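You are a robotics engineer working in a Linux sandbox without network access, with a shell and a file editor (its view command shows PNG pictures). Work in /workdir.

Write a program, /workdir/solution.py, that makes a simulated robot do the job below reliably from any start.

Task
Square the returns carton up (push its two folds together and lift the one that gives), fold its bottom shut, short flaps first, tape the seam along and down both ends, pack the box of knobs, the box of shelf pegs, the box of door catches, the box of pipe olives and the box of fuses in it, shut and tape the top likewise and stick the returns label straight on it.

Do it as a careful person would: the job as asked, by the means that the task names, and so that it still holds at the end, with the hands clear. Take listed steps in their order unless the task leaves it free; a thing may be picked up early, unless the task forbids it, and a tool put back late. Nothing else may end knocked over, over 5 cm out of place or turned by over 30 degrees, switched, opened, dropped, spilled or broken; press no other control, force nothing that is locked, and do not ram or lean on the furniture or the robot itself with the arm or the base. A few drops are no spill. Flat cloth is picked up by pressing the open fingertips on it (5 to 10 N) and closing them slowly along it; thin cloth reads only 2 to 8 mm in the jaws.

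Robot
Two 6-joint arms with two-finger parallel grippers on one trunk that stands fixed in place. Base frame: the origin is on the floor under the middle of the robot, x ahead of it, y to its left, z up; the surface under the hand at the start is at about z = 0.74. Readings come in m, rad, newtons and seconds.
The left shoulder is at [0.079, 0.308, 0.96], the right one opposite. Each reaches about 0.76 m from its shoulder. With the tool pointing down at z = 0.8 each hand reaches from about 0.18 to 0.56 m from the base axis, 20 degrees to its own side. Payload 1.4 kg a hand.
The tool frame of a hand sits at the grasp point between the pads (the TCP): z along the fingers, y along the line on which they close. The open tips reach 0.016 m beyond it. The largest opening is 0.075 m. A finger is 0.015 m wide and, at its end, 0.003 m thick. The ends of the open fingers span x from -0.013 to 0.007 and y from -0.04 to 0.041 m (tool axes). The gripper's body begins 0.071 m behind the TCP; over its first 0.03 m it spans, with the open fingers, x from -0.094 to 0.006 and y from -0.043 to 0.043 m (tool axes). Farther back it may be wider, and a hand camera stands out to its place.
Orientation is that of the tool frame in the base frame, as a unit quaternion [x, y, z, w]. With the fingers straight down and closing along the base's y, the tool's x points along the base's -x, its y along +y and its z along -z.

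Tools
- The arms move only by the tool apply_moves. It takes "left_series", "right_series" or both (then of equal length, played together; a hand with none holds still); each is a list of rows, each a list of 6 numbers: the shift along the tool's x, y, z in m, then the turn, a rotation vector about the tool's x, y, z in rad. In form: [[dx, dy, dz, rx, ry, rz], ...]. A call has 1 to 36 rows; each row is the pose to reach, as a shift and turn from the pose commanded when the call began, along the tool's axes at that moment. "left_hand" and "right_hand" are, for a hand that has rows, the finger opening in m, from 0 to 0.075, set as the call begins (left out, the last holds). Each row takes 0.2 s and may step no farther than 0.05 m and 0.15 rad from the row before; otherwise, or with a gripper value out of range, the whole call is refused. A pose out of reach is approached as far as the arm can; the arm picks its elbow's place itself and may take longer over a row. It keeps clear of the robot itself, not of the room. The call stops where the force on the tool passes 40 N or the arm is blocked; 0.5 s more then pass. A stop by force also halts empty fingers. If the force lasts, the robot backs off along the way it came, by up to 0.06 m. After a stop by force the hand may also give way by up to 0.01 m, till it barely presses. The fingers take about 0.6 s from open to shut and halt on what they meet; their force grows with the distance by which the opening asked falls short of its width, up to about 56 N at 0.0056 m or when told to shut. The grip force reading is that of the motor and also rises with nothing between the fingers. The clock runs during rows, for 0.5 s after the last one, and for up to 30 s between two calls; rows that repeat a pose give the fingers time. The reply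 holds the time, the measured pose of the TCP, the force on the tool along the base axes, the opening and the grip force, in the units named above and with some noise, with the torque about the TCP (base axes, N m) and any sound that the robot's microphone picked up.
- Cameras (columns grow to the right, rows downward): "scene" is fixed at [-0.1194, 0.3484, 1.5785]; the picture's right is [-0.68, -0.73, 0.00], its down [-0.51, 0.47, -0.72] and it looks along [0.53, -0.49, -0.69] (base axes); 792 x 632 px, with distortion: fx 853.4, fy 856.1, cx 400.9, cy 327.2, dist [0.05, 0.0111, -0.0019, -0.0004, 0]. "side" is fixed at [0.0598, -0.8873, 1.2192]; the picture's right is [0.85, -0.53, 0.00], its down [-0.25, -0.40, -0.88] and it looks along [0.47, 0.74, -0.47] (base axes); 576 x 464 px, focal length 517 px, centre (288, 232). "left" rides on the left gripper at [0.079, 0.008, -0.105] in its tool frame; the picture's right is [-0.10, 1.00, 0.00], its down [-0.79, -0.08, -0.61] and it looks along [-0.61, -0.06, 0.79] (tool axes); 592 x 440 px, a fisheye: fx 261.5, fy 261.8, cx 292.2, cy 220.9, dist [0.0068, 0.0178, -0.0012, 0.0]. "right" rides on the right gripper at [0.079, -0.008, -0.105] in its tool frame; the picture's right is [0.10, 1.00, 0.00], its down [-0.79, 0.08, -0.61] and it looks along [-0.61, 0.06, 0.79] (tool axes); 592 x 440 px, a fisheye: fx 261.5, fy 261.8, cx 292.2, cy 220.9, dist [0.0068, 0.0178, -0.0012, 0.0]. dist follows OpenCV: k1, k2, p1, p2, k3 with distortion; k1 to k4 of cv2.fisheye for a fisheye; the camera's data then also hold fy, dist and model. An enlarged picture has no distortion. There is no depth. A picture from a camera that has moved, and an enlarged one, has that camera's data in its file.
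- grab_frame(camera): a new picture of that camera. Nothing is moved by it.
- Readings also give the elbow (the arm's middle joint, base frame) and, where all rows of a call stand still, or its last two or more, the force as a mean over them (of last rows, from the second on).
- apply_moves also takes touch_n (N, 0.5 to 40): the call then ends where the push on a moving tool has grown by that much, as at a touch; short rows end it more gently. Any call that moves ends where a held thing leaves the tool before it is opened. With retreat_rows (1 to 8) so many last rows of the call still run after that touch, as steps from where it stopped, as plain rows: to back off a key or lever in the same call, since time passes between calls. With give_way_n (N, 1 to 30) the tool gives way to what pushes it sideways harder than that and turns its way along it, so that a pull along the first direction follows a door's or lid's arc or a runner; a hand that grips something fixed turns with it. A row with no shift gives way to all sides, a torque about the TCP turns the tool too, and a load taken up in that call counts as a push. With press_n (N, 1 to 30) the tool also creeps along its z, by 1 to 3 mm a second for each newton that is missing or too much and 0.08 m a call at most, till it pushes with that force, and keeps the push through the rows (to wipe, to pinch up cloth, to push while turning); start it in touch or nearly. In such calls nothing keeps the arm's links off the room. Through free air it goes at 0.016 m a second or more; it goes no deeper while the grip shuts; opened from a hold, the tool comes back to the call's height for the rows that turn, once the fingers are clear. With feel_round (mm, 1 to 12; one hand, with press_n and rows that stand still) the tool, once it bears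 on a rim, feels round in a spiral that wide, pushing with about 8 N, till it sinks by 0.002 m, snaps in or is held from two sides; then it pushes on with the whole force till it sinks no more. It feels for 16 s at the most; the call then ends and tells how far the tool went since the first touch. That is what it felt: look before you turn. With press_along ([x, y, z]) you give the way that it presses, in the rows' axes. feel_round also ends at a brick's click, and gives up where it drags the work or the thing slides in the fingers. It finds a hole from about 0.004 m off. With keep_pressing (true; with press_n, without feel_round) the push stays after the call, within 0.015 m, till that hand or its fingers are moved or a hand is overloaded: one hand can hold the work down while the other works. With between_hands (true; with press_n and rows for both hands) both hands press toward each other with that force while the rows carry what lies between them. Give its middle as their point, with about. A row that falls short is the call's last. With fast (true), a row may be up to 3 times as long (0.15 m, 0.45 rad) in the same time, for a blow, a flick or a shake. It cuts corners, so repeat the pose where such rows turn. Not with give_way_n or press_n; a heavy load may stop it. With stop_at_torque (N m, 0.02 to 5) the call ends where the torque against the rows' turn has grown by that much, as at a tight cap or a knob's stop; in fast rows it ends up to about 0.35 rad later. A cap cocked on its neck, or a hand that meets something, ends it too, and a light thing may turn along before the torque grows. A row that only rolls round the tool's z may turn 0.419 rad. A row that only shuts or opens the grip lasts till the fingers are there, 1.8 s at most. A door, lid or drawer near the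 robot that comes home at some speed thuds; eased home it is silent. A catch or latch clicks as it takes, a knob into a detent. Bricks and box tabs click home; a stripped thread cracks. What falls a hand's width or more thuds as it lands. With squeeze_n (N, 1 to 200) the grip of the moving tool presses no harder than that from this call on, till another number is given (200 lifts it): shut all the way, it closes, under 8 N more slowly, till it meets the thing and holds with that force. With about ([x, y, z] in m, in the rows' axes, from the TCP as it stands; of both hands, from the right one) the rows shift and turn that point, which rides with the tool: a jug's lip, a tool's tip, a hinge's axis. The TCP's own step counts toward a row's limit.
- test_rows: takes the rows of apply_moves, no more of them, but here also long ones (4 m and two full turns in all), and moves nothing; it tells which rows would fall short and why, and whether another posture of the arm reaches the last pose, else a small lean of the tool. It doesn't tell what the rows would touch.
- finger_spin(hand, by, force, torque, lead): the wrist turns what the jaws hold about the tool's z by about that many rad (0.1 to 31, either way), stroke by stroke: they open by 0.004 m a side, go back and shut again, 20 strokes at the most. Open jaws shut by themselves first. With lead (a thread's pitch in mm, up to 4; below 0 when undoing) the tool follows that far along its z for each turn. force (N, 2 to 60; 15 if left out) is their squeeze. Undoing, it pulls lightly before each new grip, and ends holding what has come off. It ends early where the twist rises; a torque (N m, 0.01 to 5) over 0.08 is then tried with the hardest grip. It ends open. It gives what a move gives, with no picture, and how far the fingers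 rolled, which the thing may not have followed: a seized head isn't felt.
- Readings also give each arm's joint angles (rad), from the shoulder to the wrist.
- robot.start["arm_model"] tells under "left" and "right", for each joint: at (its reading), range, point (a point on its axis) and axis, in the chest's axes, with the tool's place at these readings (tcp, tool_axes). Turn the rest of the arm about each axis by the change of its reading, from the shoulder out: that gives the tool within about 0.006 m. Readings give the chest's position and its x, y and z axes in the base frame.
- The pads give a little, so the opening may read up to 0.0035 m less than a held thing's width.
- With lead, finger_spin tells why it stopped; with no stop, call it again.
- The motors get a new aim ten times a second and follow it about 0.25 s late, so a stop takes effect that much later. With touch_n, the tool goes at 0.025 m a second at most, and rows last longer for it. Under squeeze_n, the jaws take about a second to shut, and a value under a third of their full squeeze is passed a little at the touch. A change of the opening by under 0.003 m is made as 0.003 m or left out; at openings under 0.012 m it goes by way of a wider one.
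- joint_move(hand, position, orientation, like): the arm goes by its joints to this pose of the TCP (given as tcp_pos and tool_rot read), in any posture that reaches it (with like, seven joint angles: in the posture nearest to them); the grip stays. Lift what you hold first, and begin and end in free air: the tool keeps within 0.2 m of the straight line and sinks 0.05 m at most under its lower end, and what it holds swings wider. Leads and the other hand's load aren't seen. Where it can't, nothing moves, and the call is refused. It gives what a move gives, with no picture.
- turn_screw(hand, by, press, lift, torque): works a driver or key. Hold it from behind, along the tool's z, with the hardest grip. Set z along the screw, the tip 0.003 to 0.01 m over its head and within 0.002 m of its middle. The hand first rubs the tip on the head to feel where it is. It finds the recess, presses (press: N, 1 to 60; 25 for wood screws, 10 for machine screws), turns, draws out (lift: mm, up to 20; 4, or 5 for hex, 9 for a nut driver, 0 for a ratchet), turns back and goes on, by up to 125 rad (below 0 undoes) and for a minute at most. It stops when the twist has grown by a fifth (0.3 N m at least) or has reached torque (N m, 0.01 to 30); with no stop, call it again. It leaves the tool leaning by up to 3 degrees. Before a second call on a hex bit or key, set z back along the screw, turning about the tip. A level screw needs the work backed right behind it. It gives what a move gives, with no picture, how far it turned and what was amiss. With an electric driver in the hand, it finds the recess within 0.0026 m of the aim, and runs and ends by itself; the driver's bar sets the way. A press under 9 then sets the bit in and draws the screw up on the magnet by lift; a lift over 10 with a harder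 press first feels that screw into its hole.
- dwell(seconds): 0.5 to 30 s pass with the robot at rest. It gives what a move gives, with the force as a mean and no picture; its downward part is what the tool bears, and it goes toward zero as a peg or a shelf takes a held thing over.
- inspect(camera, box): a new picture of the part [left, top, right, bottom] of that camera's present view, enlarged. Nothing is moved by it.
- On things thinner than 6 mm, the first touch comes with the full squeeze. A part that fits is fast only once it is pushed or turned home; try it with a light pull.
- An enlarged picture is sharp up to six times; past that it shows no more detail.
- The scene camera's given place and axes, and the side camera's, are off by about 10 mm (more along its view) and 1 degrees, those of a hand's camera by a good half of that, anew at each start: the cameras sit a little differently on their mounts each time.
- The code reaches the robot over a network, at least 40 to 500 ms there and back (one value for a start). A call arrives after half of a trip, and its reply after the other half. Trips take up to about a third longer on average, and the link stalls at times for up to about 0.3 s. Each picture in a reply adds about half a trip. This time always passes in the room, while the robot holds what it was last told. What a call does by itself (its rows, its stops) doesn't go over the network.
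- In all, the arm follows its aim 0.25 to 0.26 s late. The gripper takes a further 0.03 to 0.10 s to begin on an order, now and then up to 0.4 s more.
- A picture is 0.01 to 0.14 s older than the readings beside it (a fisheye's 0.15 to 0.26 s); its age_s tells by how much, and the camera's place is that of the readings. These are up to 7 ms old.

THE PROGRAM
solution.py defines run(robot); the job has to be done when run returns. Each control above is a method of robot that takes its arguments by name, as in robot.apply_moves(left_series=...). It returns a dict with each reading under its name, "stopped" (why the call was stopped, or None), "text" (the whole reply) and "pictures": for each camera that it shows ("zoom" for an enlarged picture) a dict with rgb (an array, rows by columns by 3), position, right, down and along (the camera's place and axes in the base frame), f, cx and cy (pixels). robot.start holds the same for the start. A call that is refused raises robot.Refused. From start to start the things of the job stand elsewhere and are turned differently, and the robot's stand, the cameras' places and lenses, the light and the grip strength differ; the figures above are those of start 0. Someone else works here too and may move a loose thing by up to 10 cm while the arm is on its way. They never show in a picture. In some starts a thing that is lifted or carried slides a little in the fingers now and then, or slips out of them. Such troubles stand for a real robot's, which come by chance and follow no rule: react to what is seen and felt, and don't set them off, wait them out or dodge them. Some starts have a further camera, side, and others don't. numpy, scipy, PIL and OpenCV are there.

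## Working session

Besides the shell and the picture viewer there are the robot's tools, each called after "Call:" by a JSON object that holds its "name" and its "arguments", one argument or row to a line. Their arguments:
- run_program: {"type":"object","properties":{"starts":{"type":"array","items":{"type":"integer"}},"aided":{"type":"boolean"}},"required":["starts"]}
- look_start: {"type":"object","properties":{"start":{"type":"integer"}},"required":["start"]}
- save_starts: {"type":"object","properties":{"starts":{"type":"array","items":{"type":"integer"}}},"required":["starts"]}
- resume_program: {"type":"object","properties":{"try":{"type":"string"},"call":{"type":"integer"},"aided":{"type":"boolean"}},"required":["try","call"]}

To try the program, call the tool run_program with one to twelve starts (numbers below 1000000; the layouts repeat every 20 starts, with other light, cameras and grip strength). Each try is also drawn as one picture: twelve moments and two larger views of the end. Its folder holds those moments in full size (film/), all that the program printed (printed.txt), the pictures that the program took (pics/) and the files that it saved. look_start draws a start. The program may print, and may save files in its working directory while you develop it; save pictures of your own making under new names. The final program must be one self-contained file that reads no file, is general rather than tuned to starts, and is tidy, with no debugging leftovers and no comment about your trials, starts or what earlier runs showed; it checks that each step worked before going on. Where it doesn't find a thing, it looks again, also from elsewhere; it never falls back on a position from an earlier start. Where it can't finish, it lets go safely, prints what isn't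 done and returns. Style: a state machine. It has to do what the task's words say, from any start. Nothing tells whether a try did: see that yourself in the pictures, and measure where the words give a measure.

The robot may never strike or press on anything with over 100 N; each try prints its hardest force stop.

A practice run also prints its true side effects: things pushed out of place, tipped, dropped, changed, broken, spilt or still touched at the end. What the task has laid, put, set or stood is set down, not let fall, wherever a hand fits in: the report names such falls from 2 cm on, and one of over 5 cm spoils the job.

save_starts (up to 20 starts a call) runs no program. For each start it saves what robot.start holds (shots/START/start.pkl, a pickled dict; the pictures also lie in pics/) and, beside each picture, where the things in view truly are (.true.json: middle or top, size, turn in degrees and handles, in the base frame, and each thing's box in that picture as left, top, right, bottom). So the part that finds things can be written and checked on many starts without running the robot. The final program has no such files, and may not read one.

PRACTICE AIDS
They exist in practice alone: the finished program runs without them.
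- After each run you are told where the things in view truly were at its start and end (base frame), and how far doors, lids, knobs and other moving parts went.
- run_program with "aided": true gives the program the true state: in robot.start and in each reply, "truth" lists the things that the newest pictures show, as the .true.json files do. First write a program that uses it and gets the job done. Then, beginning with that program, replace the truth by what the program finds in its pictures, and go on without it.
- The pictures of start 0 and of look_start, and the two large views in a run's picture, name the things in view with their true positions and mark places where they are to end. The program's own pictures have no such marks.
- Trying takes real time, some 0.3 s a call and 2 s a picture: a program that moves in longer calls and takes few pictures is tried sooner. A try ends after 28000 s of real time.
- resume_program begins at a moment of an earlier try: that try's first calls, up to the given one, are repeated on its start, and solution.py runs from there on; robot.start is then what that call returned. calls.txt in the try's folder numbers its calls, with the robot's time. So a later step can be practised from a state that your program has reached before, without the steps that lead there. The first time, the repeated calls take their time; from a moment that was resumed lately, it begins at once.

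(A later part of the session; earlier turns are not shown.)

```bash
cd /workdir; cat src/j_carton.py | sed -n '1,250p'
```

```text
# ----------------------------------------------------------------------------
# Making up the carton: squaring it, standing it on end, folding its flaps and turning it over.
# ----------------------------------------------------------------------------
BOTTOM_SITES = (0.42, 0.47), (-0.15, -0.11), (-53, -49)
TOP_SITES = (0.448, 0.48), (-0.155, -0.145), (-54, -45)
FOLD_PUSH, HARD_PUSH, CLASP = 13, 27, 8.5
END = LENGTH / 2 + BOARD


def standing_carton(site):
    """The open tube on its flaps, at a place on the table."""
    return Carton(site).grounded()


def open_carton(site):
    """The carton with its bottom shut, at a place on the table."""
    return Carton(site).folded(range(4), SHUT).upended().placed(site).grounded()


def hull(T):
    """One block round a carton with its flaps straight."""
    return block(T, LENGTH + 0.03, WIDTH + 0.01, 2 * (HINGE[1] + FLAP))


def fold_fingers(carton, angle, shift, left_lean, left_out, right_out, place, force=0.0, steep=None, off=0.0):
    """Both closed hands at the folds of a lying carton whose corners stand at some angles (degrees).
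    Gives for each hand its poses and its push."""
    u = heading(yaw_of(axis(carton.T, 0)))
    v = np.cross(Z, u)
    foot = origin(carton.wall(3)) * (1, 1, 0) + (TABLE + BOARD) * Z + times(shift, u) + times(place, v)
    left_fold = foot - LENGTH / 2 * u
    right_fold = foot + LENGTH / 2 * u + WIDTH * (times(np.cos(rad(angle)), u) + times(np.sin(rad(angle)), Z))

    def leaning(lean, out):
        return axes(times(np.sin(rad(lean)), u) + times(out, v) - times(np.cos(rad(lean)), Z), x=-v)

    R = leaning(np.interp(angle, (2, 20, 45, 90, 120), (0, 7, 15, 32, 38)), right_out)
    deep = np.interp(angle, (2, 14, 45, 100), (0.007, 0.012, 0.02, 0.028))
    right = tip_at(right_fold - times(0.003 + 0.2 * deep + off, R[..., 1]) + times(deep, R[..., 2]), R)
    R = leaning(left_lean + (45 - left_lean) * np.interp(angle, (14, 100), (0, 1)), left_out)
    left = tip_at(left_fold - times(0.004 + off, u) + times(np.interp(angle, (45, 75), (0, 0.016)), Z), R)
    down = rad(np.interp(angle, (0, 60, 105), (0, 24.6, 69)) if steep is None else steep)
    push = times(force, -times(np.cos(down), u) - times(np.sin(down), Z))
    stay = (times(np.minimum(-dot(push, u) * np.interp(angle, (20, 45), (0.8, 1)), 17), u)
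            - times(np.interp(angle, (24, 60), (14, 0)) * np.minimum(np.divide(force, 8), 1), Z))
    return {"left": (left, stay), "right": (right, push)}


def flap_pinch(slant, face, place, back=0.0):
    """The tool on a flap's edge, in the flap's frame: slanted in its plane, at a place along it."""
    z = vec(np.sin(slant), 0, -np.cos(slant))
    return pose(vec(place, 0, FLAP - 0.012) - times(back, z), axes(z, y=times(face, Y)))


def flap_pinches(side, slants):
    half = (WIDTH, LENGTH)[side % 2] / 2 - 0.02
    slant, face, share = choices(rad(slants), (1, -1), (0, -0.5, 0.5, 1))
    place = np.where(share == 1, -np.sign(slant), share) * half
    return flap_pinch(slant, face, place), (0.002 * np.abs(slant) + 0.03 * np.abs(place))[:, 0]


def apart(carton, side):
    """A carton's blocks but for one upper flap, and that flap."""
    blocks = carton.blocks()
    flap = blocks.pop(3 * side + 1)
    return blocks, [flap]


def flap_tips(carton, side, angles):
    """Where a fingertip bears on the outside of a flap."""
    return at(carton.flap(side, rad(angles)), (0, -0.004, 0.066))


def wall_finger(hand, R, half, lines, force=0.0, off=0.0):
    """A closed hand on its side of a carton that reaches some way along some lines: its poses and its push."""
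    out = -SIDE[hand] * axis(lines, 0)
    return tip_at(origin(lines) + out * (half - 0.001 + off), R), force * (0.06 * Z - out)


class Folding(Boxing):
    def choose_site(self, ideal, behind):
        """A place for the carton near the ideal ones (a table of x, y and heading), with some room behind."""
        (front, _), _ = self.table
        xs, ys, yaws = ideal
        x, y, yaw = choices(xs[0] + np.arange(-0.03, 0.1, 0.005), ys[0] + np.arange(-0.07, 0.07, 0.005), np.arange(-66, -40, 3))
        sites = lying(x, y, TABLE, rad(yaw))
        foot = at(sites, vec(*choices((-1, 1), (-1, 1)), 0)[:, 0] * (LENGTH / 2, WIDTH / 2, 0))
        swing = at(sites, ground((-0.13, 0.13), (-0.1, behind), 0.05, 0.02).reshape(-1, 3))
        fixed = off_blocks(swing, self.blocks((*FIXTURES, "carton", *BOXES))).min(1)
        cost = (np.abs(x - xs[0]) + 0.7 * np.abs(y - np.interp(x, xs, ys)) + 0.002 * np.abs(yaw - np.interp(x, xs, yaws)))[:, 0]
        cost += 5 * np.maximum(front - 0.03 - foot[..., 0].min(1), 0) + 5 * np.maximum(0.015 - fixed, 0)
        site = sites[np.argmin(cost), 0]
        note("site", origin(site).round(3), deg(yaw_of(axis(site, 0))).round(), cost.min().round(3))  # DEV
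        return site

    def keep_out(self):
        """Where no box may lie while the carton is squared, stood up and turned over."""
        wall = level(self.carton.wall(3) @ pose(R=rot(X, -SHUT)), TABLE)
        way = between(wall @ pose((0.03, 0.03, 0)), self.bottom_site, np.linspace(0.3, 1, 4))
        return [block(wall @ pose((-LENGTH / 2 - 0.02, 0, 0)), 0.05, 0.07, 0.2), *(block(T, 0.26, 0.19, 0.2) for T in way),
                block(wall @ pose((LENGTH / 2 + WIDTH + 0.03, -0.05, 0)), 0.1, 0.25, 0.2),
                block(self.bottom_site @ pose((0, 0.02, 0)), 0.28, 0.25, 0.2), block(self.top_site, 0.29, 0.23, 0.2),
                block(self.bottom_site @ pose((0.15, 0, 0)), 0.2, 0.2, 0.2)]

    def plan_squaring(self):
        """How far the carton is shifted, how the fingers lean, and where along the folds they bear."""
        carton, others = self.carton, self.blocks((*FIXTURES, "carton"))
        u = axis(carton.T, 0)
        shifts = np.arange(0, 0.13, 0.02)
        bent = Carton(carton.T, rad(140))
        bent = bent.placed(shifted(bent.T, origin(carton.wall(3)) - origin(bent.wall(3))))
        P = np.concatenate([at(T, vec(*choices(*[np.linspace(-1, 1, 9)] * 2), 0)[:, 0, [0, 2, 1]] * half)
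                            for T, half in bent.blocks()[6:9]])
        room = off_blocks(P + times(shifts, u)[:, None], others).min(1)
        shift = shifts[np.argmax(np.minimum(room, 0.02) - 0.01 * np.abs(shifts - 0.02))]
        left_lean, left_out, right_out, place = choices((15, 23, 31, 39), (0.1, 0.3, 0.5), (0.1, 0.25, 0.4, 0.55), (0, -0.025, 0.025))
        angle = np.array([2, 21, 45, 70, 105, 137])
        fingers = fold_fingers(carton, angle, shift * np.interp(angle, (70, 105), (0, 1)), left_lean, left_out, right_out,
                               place, vec(FOLD_PUSH, HARD_PUSH - 2, 7, 5.5, 5.5, 6))
        before = fold_fingers(carton, angle[:1], 0, left_lean, left_out, right_out, place, off=0.014)
        scores = []
        for hand, (poses, push) in fingers.items():
            count = len(angle) - (hand == "left")
            poses, push = chained(raised(before[hand][0], 0.04), poses[:, :count]), np.insert(push[:count], 0, 0, 0)
            scores.append(self.rate(hand, poses, but=("table", "carton"), gripped=self.room["table"],
                                    wrench=np.hstack([push, 0 * push])))
        score = np.minimum(np.min(scores, 0), 0.012) - (0.0004 * (left_lean - 15) + 0.004 * (left_out + right_out) + 0.08 * np.abs(place))[:, 0]
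        k = best(score + 0.01, "square the carton")
        note("  squaring", shift, left_lean[k], left_out[k], right_out[k], place[k], scores[0][k].round(3), scores[1][k].round(3))  # DEV
        return shift, [v[k, 0] for v in (left_lean, left_out, right_out, place)]

    def open_out(self):
        """Pushes the flat carton's folds together, lifts the right one, and bends the corners well past square."""
        shift, style = self.plan_squaring()

        def fingers(angle, force=0.0, hands=HANDS, **more):
            angle = np.atleast_1d(angle).astype(float)
            moved = shift * (1 if "steep" in more else np.interp(angle, (max(start, 70), 105), (0, 1)))
            found = fold_fingers(carton, angle, moved, *style, force, **more)
            return {hand: Path(*found[hand]) for hand in hands}

        def follow(angles):
            self.move(fingers(angles, np.minimum(FOLD_PUSH, 5 / np.sin(rad(np.minimum(angles, 65))))), speed=0.05, turn=0.4)
            for hand in HANDS:
                if norm(self.off_course(hand)) > 0.06:
                    raise Trouble(f"the {hand} finger has lost its fold")

        def span():
            return norm(at(self.arms["left"].now, TIP) - at(self.arms["right"].now, TIP))

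        carton = self.carton
        start = max(deg(carton.corner), 2)
        self.travel({hand: raised(path.poses[0], 0.05) for hand, path in fingers(start, off=0.014).items()}, dict.fromkeys(HANDS, 0))
        self.confirm_carton()
        carton = self.carton
        self.move({hand: raised(path.poses, vec(0.03, 0.005)) for hand, path in fingers(start, off=0.014).items()})
        self.settle(*HANDS)
        self.move({hand: raised(path.poses, -0.002) for hand, path in fingers(start, off=0.01).items()}, speed=0.05)
        self.move(fingers(start, 3), speed=0.05)
        flat = span()
        for most in (HARD_PUSH, HARD_PUSH + 3, HARD_PUSH + 6) if start < 10 else ():
            follow(np.linspace(2, 12, 5))
            self.move(fingers(vec(15, 18, 21, 24, 27), vec(18, most - 4, most, most - 5, 12)), speed=0.15, brief=True)
            follow(np.linspace(30, 42, 5))
            note("  span", round(flat, 4), round(span(), 4))  # DEV
            if span() < flat - 0.008:
                break
        else:
            if start < 10:
                raise Trouble("neither fold gives")
        follow(np.linspace(max(start, 45 * (start < 10)), 105, 20))
        left, u = self.arms["left"].now, axis(carton.T, 0)
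        self.move({"left": chained(shifted(left, 0.02 * (Z - u)), shifted(left, 0.14 * Z - 0.1 * u))})
        most = 137 + 2 * min(self.tries[self.state], 3)
        self.move(fingers(np.arange(105, most + 1, 2), 6, ["right"], steep=75), speed=0.05, hold=10)
        angles = np.arange(most, 84, -4)
        self.move(fingers(angles, np.interp(angles, (90, most), (0, 6)), ["right"], steep=75), speed=0.06)
        self.move({"right": shifted(self.arms["right"].goal, 0.05 * Z + 0.03 * u)})
        return shifted(carton.wall(3), shift * u)

    def lying_tube(self, wall, corner):
        tube = Carton(self.carton.T, corner)
        return tube.placed(shifted(tube.T, origin(wall) - origin(tube.wall(3))))

    def shapes(self):
        carton = self.carton
        if self.state <= State.SQUARE:
            return [carton, *(self.lying_tube(carton.wall(3), rad(corner)) for corner in (2, 16, 32, 50, 68, 85))]
        rolls = (0, 1, 2, -1) if self.state is State.TURN else (0, 1) if self.state < State.BOTTOM_TAPE else ()
        return [carton, *(carton.placed(level(carton.T, TABLE) @ pose(R=rot(X, k * SHUT))).grounded() for k in rolls)]

    def square(self):
        if self.carton.corner < rad(78):
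            self.eyes.expect(self.lying_tube(self.open_out(), rad(85)), carton_doubt(0.012, 0.06, 0.08))
            self.stand_back()
            self.watch()
        if self.carton.corner < rad(78):
            raise Trouble("the carton isn't square")

    def tipping(self, tilt, low, high):
        """The lying tube's poses as it is tipped onto its far end by some angles (degrees) and carried to the site."""
        edge = vec(0, -WIDTH / 2 - BOARD, -HINGE[1] - FLAP)
        start = lying(*at(self.carton.T, edge)[:2], TABLE, yaw_of(axis(self.carton.T, 0)))
        s = np.clip((tilt - low) / (high - low), 0, 1)
        foot = raised(between(start, self.site @ pose(edge * Y), s), np.interp(s, (0, 0.2, 0.8, 1), (0, 0.015, 0.015, 0)))
        return foot @ pose(R=rot(X, rad(90 - tilt))) @ pose(-edge)

    def standing(self, grip, tilt, low, high):
        """The tool's poses on the uppermost flap as the tube is tipped. It turns only from low to high."""
        flap = inv(self.carton.T) @ self.carton.flap(1, self.carton.flaps[1, 1])
        turned, placed = (self.tipping(t, low, high) @ flap @ grip for t in (np.clip(tilt, low, high), tilt))
        return pose(origin(placed), turned[..., :3, :3])

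    def plan_standing(self):
        grips, cost = flap_pinches(1, np.arange(-60, 61, 10))
        plans = []
        for hand, low, high in [(hand, low, high) for hand in HANDS for low in (15, 28, 38) for high in (70, 80)]:
            room = 1
            for tilt in (0, low, (low + high) / 2, high, 90):
                poses = self.standing(grips, np.array([tilt], float), low, high)
                solid, flap = apart(self.carton.placed(self.tipping(tilt, low, high)), 1)
                poses = chained(backed(poses, 0.04), poses) if tilt in (0, 90) else poses
                room = np.minimum(room, self.rate(hand, poses, 0.04, ["carton"], solid, gripped=flap))
            score = np.minimum(room, 0.015) - 1.5 * cost + 0.0001 * (high - low) - 0.005 * (low > 30) + self.whim(len(cost))
            plans.append((score.max(), hand, grips[np.argmax(score), 0], low, high))
        return plans[best(np.array([plan[0] for plan in plans]) + 0.006, "stand the carton up")][1:]

    def stand(self):
        """Stands the tube on its top flaps, by its uppermost bottom flap. That is pinched for the middle part
        of the way; before and after, it lies loosely between the fingers."""
        hand, grip, low, high = self.plan_standing()
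        note("  stand", hand, low, high, origin(grip).round(3), axis(grip, 2).round(2))  # DEV

        def poses(*tilts):
            return self.standing(grip, np.hstack(tilts).astype(float), low, high)

        tilts = np.linspace(0, 90, 7)
        self.approach(hand, chained(backed(poses(0), 0.045), poses(tilts)), 0.06,
                      sweep=[hull(T) for T in self.tipping(tilts, low, high)])
        self.confirm_carton()
        self.move({hand: chained(backed(poses(0), 0.03), poses(0))}, speed=0.08)
        self.move({hand: poses(3)}, speed=0.03, grip={hand: 0.022 if low < 30 else 0.03})
        self.move({hand: poses(np.linspace(3, low, 6))}, speed=0.06, grip={hand: 0}, squeeze_n=10)
        self.pinch(hand)
        self.arms[hand].take(CARTON_WEIGHT, at(inv(poses(low)[0]), origin(self.tipping(low, low, high))))
        self.move({hand: poses(np.linspace(low, high, 11)[1:-1])}, turn=0.5)
        self.arms[hand].let_go()
        self.move({hand: poses(high)}, speed=0.04)
```

```bash
cd /workdir; cat src/j_carton.py | sed -n '251,501p'
```

```text
        self.move({hand: poses(np.linspace(high, 90, 6))}, speed=0.06, grip={hand: 0.024})
        self.move({hand: backed(poses(90), 0.045)}, speed=0.06, grip={hand: 0.06})
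        upright = Carton(self.tipping(90, low, high), self.carton.corner)
        self.eyes.expect(upright, carton_doubt(0.012, 0.08, 0.06, dict.fromkeys(LONG, 0.1)))
        self.stand_back()
        self.watch()
        if not self.on_end():
            raise Trouble("the carton hasn't stayed on end")

    def on_end(self):
        return axis(self.carton.T, 2)[2] > 0.9

    def pinch(self, hand):
        self.grip({hand: 0}, squeeze_n=40)
        if not 0.0009 < self.arms[hand].width < 0.008:
            raise Trouble(f"the {hand} hand has missed the flap")

    def plan_pinch(self, side, cartons, why):
        """The hand and the grip that can follow a flap through some states of the carton."""
        grips, cost = flap_pinches(side, np.arange(-90, 91, 10))
        plans = []
        for hand in HANDS:
            room = 1
            for carton in cartons:
                poses = carton.flap(side, carton.flaps[1, side]) @ grips
                solid, flap = apart(carton, side)
                poses, width = (chained(backed(poses, 0.045), poses), 0.04) if carton is cartons[0] else (poses, 0)
                room = np.minimum(room, self.rate(hand, poses, width, ["carton"], solid + self.load(), gripped=flap))
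            score = np.minimum(room, 0.015) - cost
            plans.append((score.max() + 0.006, hand, grips[np.argmax(score), 0]))
        plan = max(plans, key=lambda plan: plan[0])
        note("  pinch", why, side, plan[1], round(plan[0], 4), origin(plan[2]).round(3), axis(plan[2], 2).round(2))  # DEV
        return plan

    def take_flap(self, hand, side, grip, later, sweep=()):
        """Pinches a flap, with the other arm clear of the poses that are to follow."""
        def pinching():
            return self.carton.flap(side, self.carton.flaps[1, side]) @ grip

        self.approach(hand, chained(backed(pinching(), 0.045), later), 0.05, sweep=sweep)
        self.confirm_carton()
        self.move({hand: chained(backed(pinching(), 0.03), pinching())}, speed=0.08)
        self.pinch(hand)

    def centre(self):
        """Draws the carton to the site by a long flap, or between two fingertips, unless it is there."""
        def at_site(share=1.0):
            return self.carton.placed(between(self.carton.T, raised(self.site, origin(self.carton.T)[2] - TABLE), share))

        def overhang(carton):
            return self.table[0][0] - corners(carton.blocks()[::3])[:, 0].min()

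        for _ in range(3):
            distance, angle = gap(self.carton.T, at_site().T)
            if (max(distance, 0.15 * angle) < (0.016 if self.tries[self.state] else 0.028)
                    and overhang(self.carton) < max(0.035, overhang(at_site()) + 0.01)):
                return
            if self.least(LONG) > 70:
                self.slide(at_site())
                continue
            plans = [(*self.plan_pinch(side, [self.carton, at_site(0.5), at_site()], "centre"), side) for side in LONG]
            _, hand, grip, side = plans[best(np.array([plan[0] for plan in plans]), "draw the carton into place")]
            self.take_flap(hand, side, grip, at_site().flap(side, self.carton.flaps[1, side]) @ grip, at_site().blocks())
            way = np.array([at_site(s).flap(side, self.carton.flaps[1, side]) @ grip for s in np.linspace(0, 1, 6)])
            self.move({hand: way}, speed=0.06, turn=0.4, hold=1)
            self.move({hand: backed(way[-1], 0.045)}, speed=0.06, grip={hand: 0.05})
            self.eyes.expect(at_site(), carton_doubt(0.01, 0.06, 0.04, {side: 0.1}))
            self.watch()

    def crease(self, side):
        """Pinches a flap and turns it in, so that its crease gives."""
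        start = self.carton.flaps[1, side]
        for angle in rad([[45], [58, 45]][side % 2]):
            score, hand, grip = self.plan_pinch(side, [self.carton.folded([side], a) for a in np.linspace(start, angle, 3)], "crease")
            if score > 0.004:
                break
        best(np.array([score]), "fold a flap")
        rest, (down, twist) = 0.43 * angle, [(4, 0.3), (5, 0.45)][side % 2]
        self.take_flap(hand, side, grip, self.carton.flap(side, np.linspace(start, angle, 3)) @ grip)
        hinge = axis(self.carton.hinge(side), 0)
        poses = self.carton.flap(side, np.linspace(self.carton.flaps[1, side], angle, 12)[1:]) @ grip
        self.move({hand: Path(poses, -down * Z, NOWHERE, -twist * hinge)}, speed=0.05, turn=0.45, hold=3)
        loose = self.carton.flap(side, rest) @ grip
        self.move({hand: loose}, speed=0.06, grip={hand: 0.05})
        self.move({hand: backed(loose, 0.045)})
        self.eyes.expect(self.carton.folded([side], rest), carton_doubt(0.008, 0.06, 0.05, {side: 0.15}))
        self.watch()

    def plan_push(self, sides, angles):
        """For each hand, the tool axes with which its fingertip can push its flap through some angles."""
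        carton, found = self.carton, {}
        R = aimed(*choices(rad(np.arange(-180, 180, 20)), rad(np.arange(10, 61, 10)), rad(np.arange(-180, 180, 30))))
        for hand, side in sides.items():
            poses = tip_at(flap_tips(carton, side, angles), R)
            room = self.rate(hand, backed(poses[:, :1], 0.05))
            for i, angle in enumerate(angles):
                bent = carton.folded(sides.values(), rad(angle + 8)).blocks()
                room = np.minimum(room, self.rate(hand, poses[:, i:i + 1], but=["carton"], touched=bent + self.load()))
            score = np.minimum(room, 0.015) + 0.004 * np.minimum(R[:, 0, :, 2] @ axis(carton.wall(side), 1), 0.5)
            keep = np.argsort(-score)[:120:2]
            arm = self.arms[hand]
            found[hand] = R[keep, 0], score[keep], arm.balls(arm.linkage.inverse(poses[keep])[0], 0)
        (left, left_score, (P, radii)), (right, right_score, other) = found["left"], found["right"]
        room = np.array([off_balls(middles, radii, *other).min(-1) for middles in P])
        score = np.minimum(np.minimum.outer(left_score, right_score), room - 0.006) + 0.2 * np.add.outer(left_score, right_score)
        i, j = np.unravel_index(np.argmax(score), score.shape)
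        return score[i, j], {"left": left[i], "right": right[j]}

    def push_pair(self, pair, most, rest):
        """Pushes two opposite flaps in together, to some angle (degrees), and lets them spring back."""
        start = deg(min(self.carton.flaps[1, side] for side in pair)) - 12
        sides = dict(zip(HANDS, sorted(pair, key=lambda side: -origin(self.carton.wall(side))[1])))
        score, R = self.plan_push(sides, np.linspace(start, min(most, 135), 4))
        best(np.array([score + 0.004]), "push two flaps in")

        def fingers(angles, forces=(0.0, 0.0)):
            return {hand: Path(tip_at(flap_tips(self.carton, side, angles), R[hand]),
                               times(force, axis(self.carton.flap(side, rad(angles)), 1)))
                    for (hand, side), force in zip(sides.items(), forces)}

        def reached():
            _, y, z = np.transpose([at(inv(self.carton.hinge(side)) @ self.arms[hand].now, TIP) for hand, side in sides.items()])
            note("    tips", (deg(np.arctan2(y, z)) + 3.5).round(), np.hypot(y, z).round(3))  # DEV
            return deg(np.arctan2(y, z)) + 3.5

        self.travel({hand: backed(path.poses[0], 0.045) for hand, path in fingers(vec(start)).items()}, dict.fromkeys(HANDS, 0))
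        self.confirm_carton()
        self.move(fingers(vec(start)))
        aim, angle, forces = start, np.full(2, start), np.full(2, 4.0)
        for _ in range(12):
            before, angle = angle, reached()
            stalled = (aim == most) & (angle < before + 2) & ((angle > most - 10) | (forces > 9))
            if np.all((angle > most - 4) | stalled):
                break
            forces = np.clip(forces + 10 * rad(aim - angle - 4), 2, 10)
            angles = np.linspace(min(max(angle.min(), aim - 10), most), min(most, angle.min() + 30), 7)[1:]
            self.move(fingers(angles, forces), speed=0.09)
            aim = angles[-1]
        self.move(fingers(vec(aim), forces), hold=6)
        reached()  # DEV
        back = np.linspace(aim, rest - 25, 12)
        self.move(fingers(back, [np.interp(back, (rest, aim), (0, 2))] * 2))
        self.eyes.expect(self.carton.folded(pair, rad(rest)), carton_doubt(0.008, 0.06, 0.05, dict.fromkeys(pair, 0.1)))
        self.retreat(HANDS)
        self.stand_back()
        self.watch()

    def least(self, pair):
        return deg(min(self.carton.flaps[1, side] for side in pair))

    def fold_short(self):
        """Folds the short flaps so far past shut that they stay level."""
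        self.centre()
        for side in SHORT:
            if self.least([side]) < 12:
                self.crease(side)
        for most in (149, 160):
            if self.least(SHORT) < 84:
                self.push_pair(SHORT, most, 0.59 * most)
        if self.least(SHORT) < 80:
            raise Trouble("the short flaps don't stay down")

    def fold_long(self):
        """Folds the long flaps so far that one hand can hold both down."""
        self.centre()
        for side in LONG:
            if self.least([side]) < 12:
                self.crease(side)
        if self.least(LONG) < 44:
            self.push_pair(LONG, 92, 52)
        if self.least(LONG) < 40:
            raise Trouble("the long flaps don't stay folded")

    def plan_clasp(self, lines, half=END):
        """How well two fingertips can press on opposite walls of the carton along some lines,
        and a function that gives each hand's poses and push for that."""
        R = aimed(*choices(rad(np.arange(-180, 180, 15)), rad(np.arange(20, 81, 10)), rad(np.arange(-180, 180, 30))))
        chosen, scores = {}, []
        for hand, arm in self.arms.items():
            room, strain = self.rate(hand, wall_finger(hand, R, half, lines[[0, -1]], off=0.03)[0], but=["carton"]), 0.7
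            for line in lines[:, None]:
                poses, push = wall_finger(hand, R, half, line, CLASP)
                wrench, walls = np.hstack([push, 0 * push]), [block(line[0], 2 * half - BOARD, 0.3, 0.3)]
                room = np.minimum(room, self.rate(hand, poses, but=["carton"], touched=walls, wrench=wrench))
                strain = np.maximum(strain, arm.strain(poses, arm.bearing(poses, wrench)[1])[:, 0])
            score = np.minimum(room, 0.012) + 0.01 * R[:, 0, :, 2] @ unit(push[0]) - 0.02 * strain + self.whim(len(R))
            k = int(np.argmax(np.where(room > 0, score, -1)))
            chosen[hand] = R[k, 0]
            scores.append(room[k])
            note("  clasp", hand, room[k].round(3), strain[k].round(2), R[k, 0, :, 2].round(2))  # DEV
        return min(scores), lambda hand, *how: wall_finger(hand, chosen[hand], half, *how)

    def clasp(self, fingers, line):
        """Presses a fingertip on either side of the carton, where a line in its frame comes out."""
        self.travel({hand: fingers(hand, self.carton.T @ line, 0, 0.03)[0] for hand in HANDS}, dict.fromkeys(HANDS, 0))
        self.confirm_carton()
        self.carry(fingers, self.carton.T @ line, 0, 0.01, speed=0.1)
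        self.settle(*HANDS)
        self.carry(fingers, self.carton.T @ line, 0)
        self.carry(fingers, self.carton.T @ line)

    def carry(self, fingers, lines, force=CLASP, off=0.0, speed=0.05, hold=0):
        self.move({hand: Path(*fingers(hand, lines.reshape(-1, 4, 4), force, off)) for hand in HANDS}, speed, hold=hold)

    def unclasp(self, fingers, line, carton):
        self.carry(fingers, line, 0, 0.03, speed=0.06)
        self.eyes.expect(carton, carton_doubt(0.012, 0.06, 0.01, dict.fromkeys(range(4), 0.07)))
        self.stand_back()
        self.watch()

    def slide(self, goal):
        """Slides the shut carton over the table, held by its ends or by its long walls."""
        way = between(self.carton.T, goal.T, np.linspace(0, 1, 7))
        plans = [(*self.plan_clasp(way[::3] @ line, half), line)
                 for line, half in ((pose(), END), (pose(R=rot(Z, -SHUT)), WIDTH / 2 + BOARD))]
        _, fingers, line = plans[best(np.array([plan[0] for plan in plans]), "slide the carton into place")]
        self.clasp(fingers, line)
        self.carry(fingers, way @ line, hold=2)
        self.unclasp(fingers, goal.T @ line, goal)

    def turn_over(self):
        """Lifts the carton between two fingertips that lie toward its open end, so that it swings round,
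        carries it to the site and rolls it down onto its taped bottom. While it stands on its flaps,
        the fingertips lie a little to one side, so that it tips."""
        def lifting():
            start = self.carton.T @ pivot
            height = origin(start)[2]
            return level(start, height) @ pose(vec(0, way * vec(0, 0.015, 0.035, 0.05), vec(0, 0.37, 0.66, 1) * (TABLE + radius + 0.026 - height)))

        way = -1 if axis(self.carton.T, 2) @ axis(self.top_site, 1) > 0.5 else 1
        aside, up = 0.024 * (axis(self.carton.T, 2)[2] < -0.5), 0.041
        pivot, edge = pose((0, way * aside, up)), WIDTH / 2 + BOARD / 2
        radius, last = math.hypot(edge + aside, LID + up), math.atan2(edge + aside, LID + up)
        arc, radii = last * vec(-0.2, 0, 0.25, 0.5, 0.75, 1), radius + vec(0.024, 0.01, -0.003, -0.006, -0.006, -0.005)
        for farther in (0.015, 0, 0.03):
            down = self.top_site @ pose(vec(0, way * (radii * np.sin(arc) - edge) + farther * (way > 0), radii * np.cos(arc)))
            down = chained(down, self.top_site @ pose((0, way * aside, LID + up - 0.004)))
            score, fingers = self.plan_clasp(chained(lifting()[[0, -1]], down[[0, 3, -2, -1]]))
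            if score > 0.003:
                break
        best(np.array([score]), "turn the carton over")
        self.clasp(fingers, pivot)
        self.carry(fingers, lifting()[1:], speed=0.04, hold=4)
        self.hanging()  # DEV
        self.carry(fingers, between(lifting()[-1], down[0], vec(0.5, 1)), speed=0.06)
        self.hanging()  # DEV
        self.carry(fingers, down[1:], speed=0.045)
        self.unclasp(fingers, down[-1], self.carton.placed(self.top_site).grounded())

    def hanging(self):  # DEV
        os.makedirs("see", exist_ok=True); cv2.imwrite(f"see/{self.calls():04d}_hang.jpg", self.robot.grab_frame(camera="scene")["pictures"]["scene"]["rgb"][:, :, ::-1])  # DEV
```

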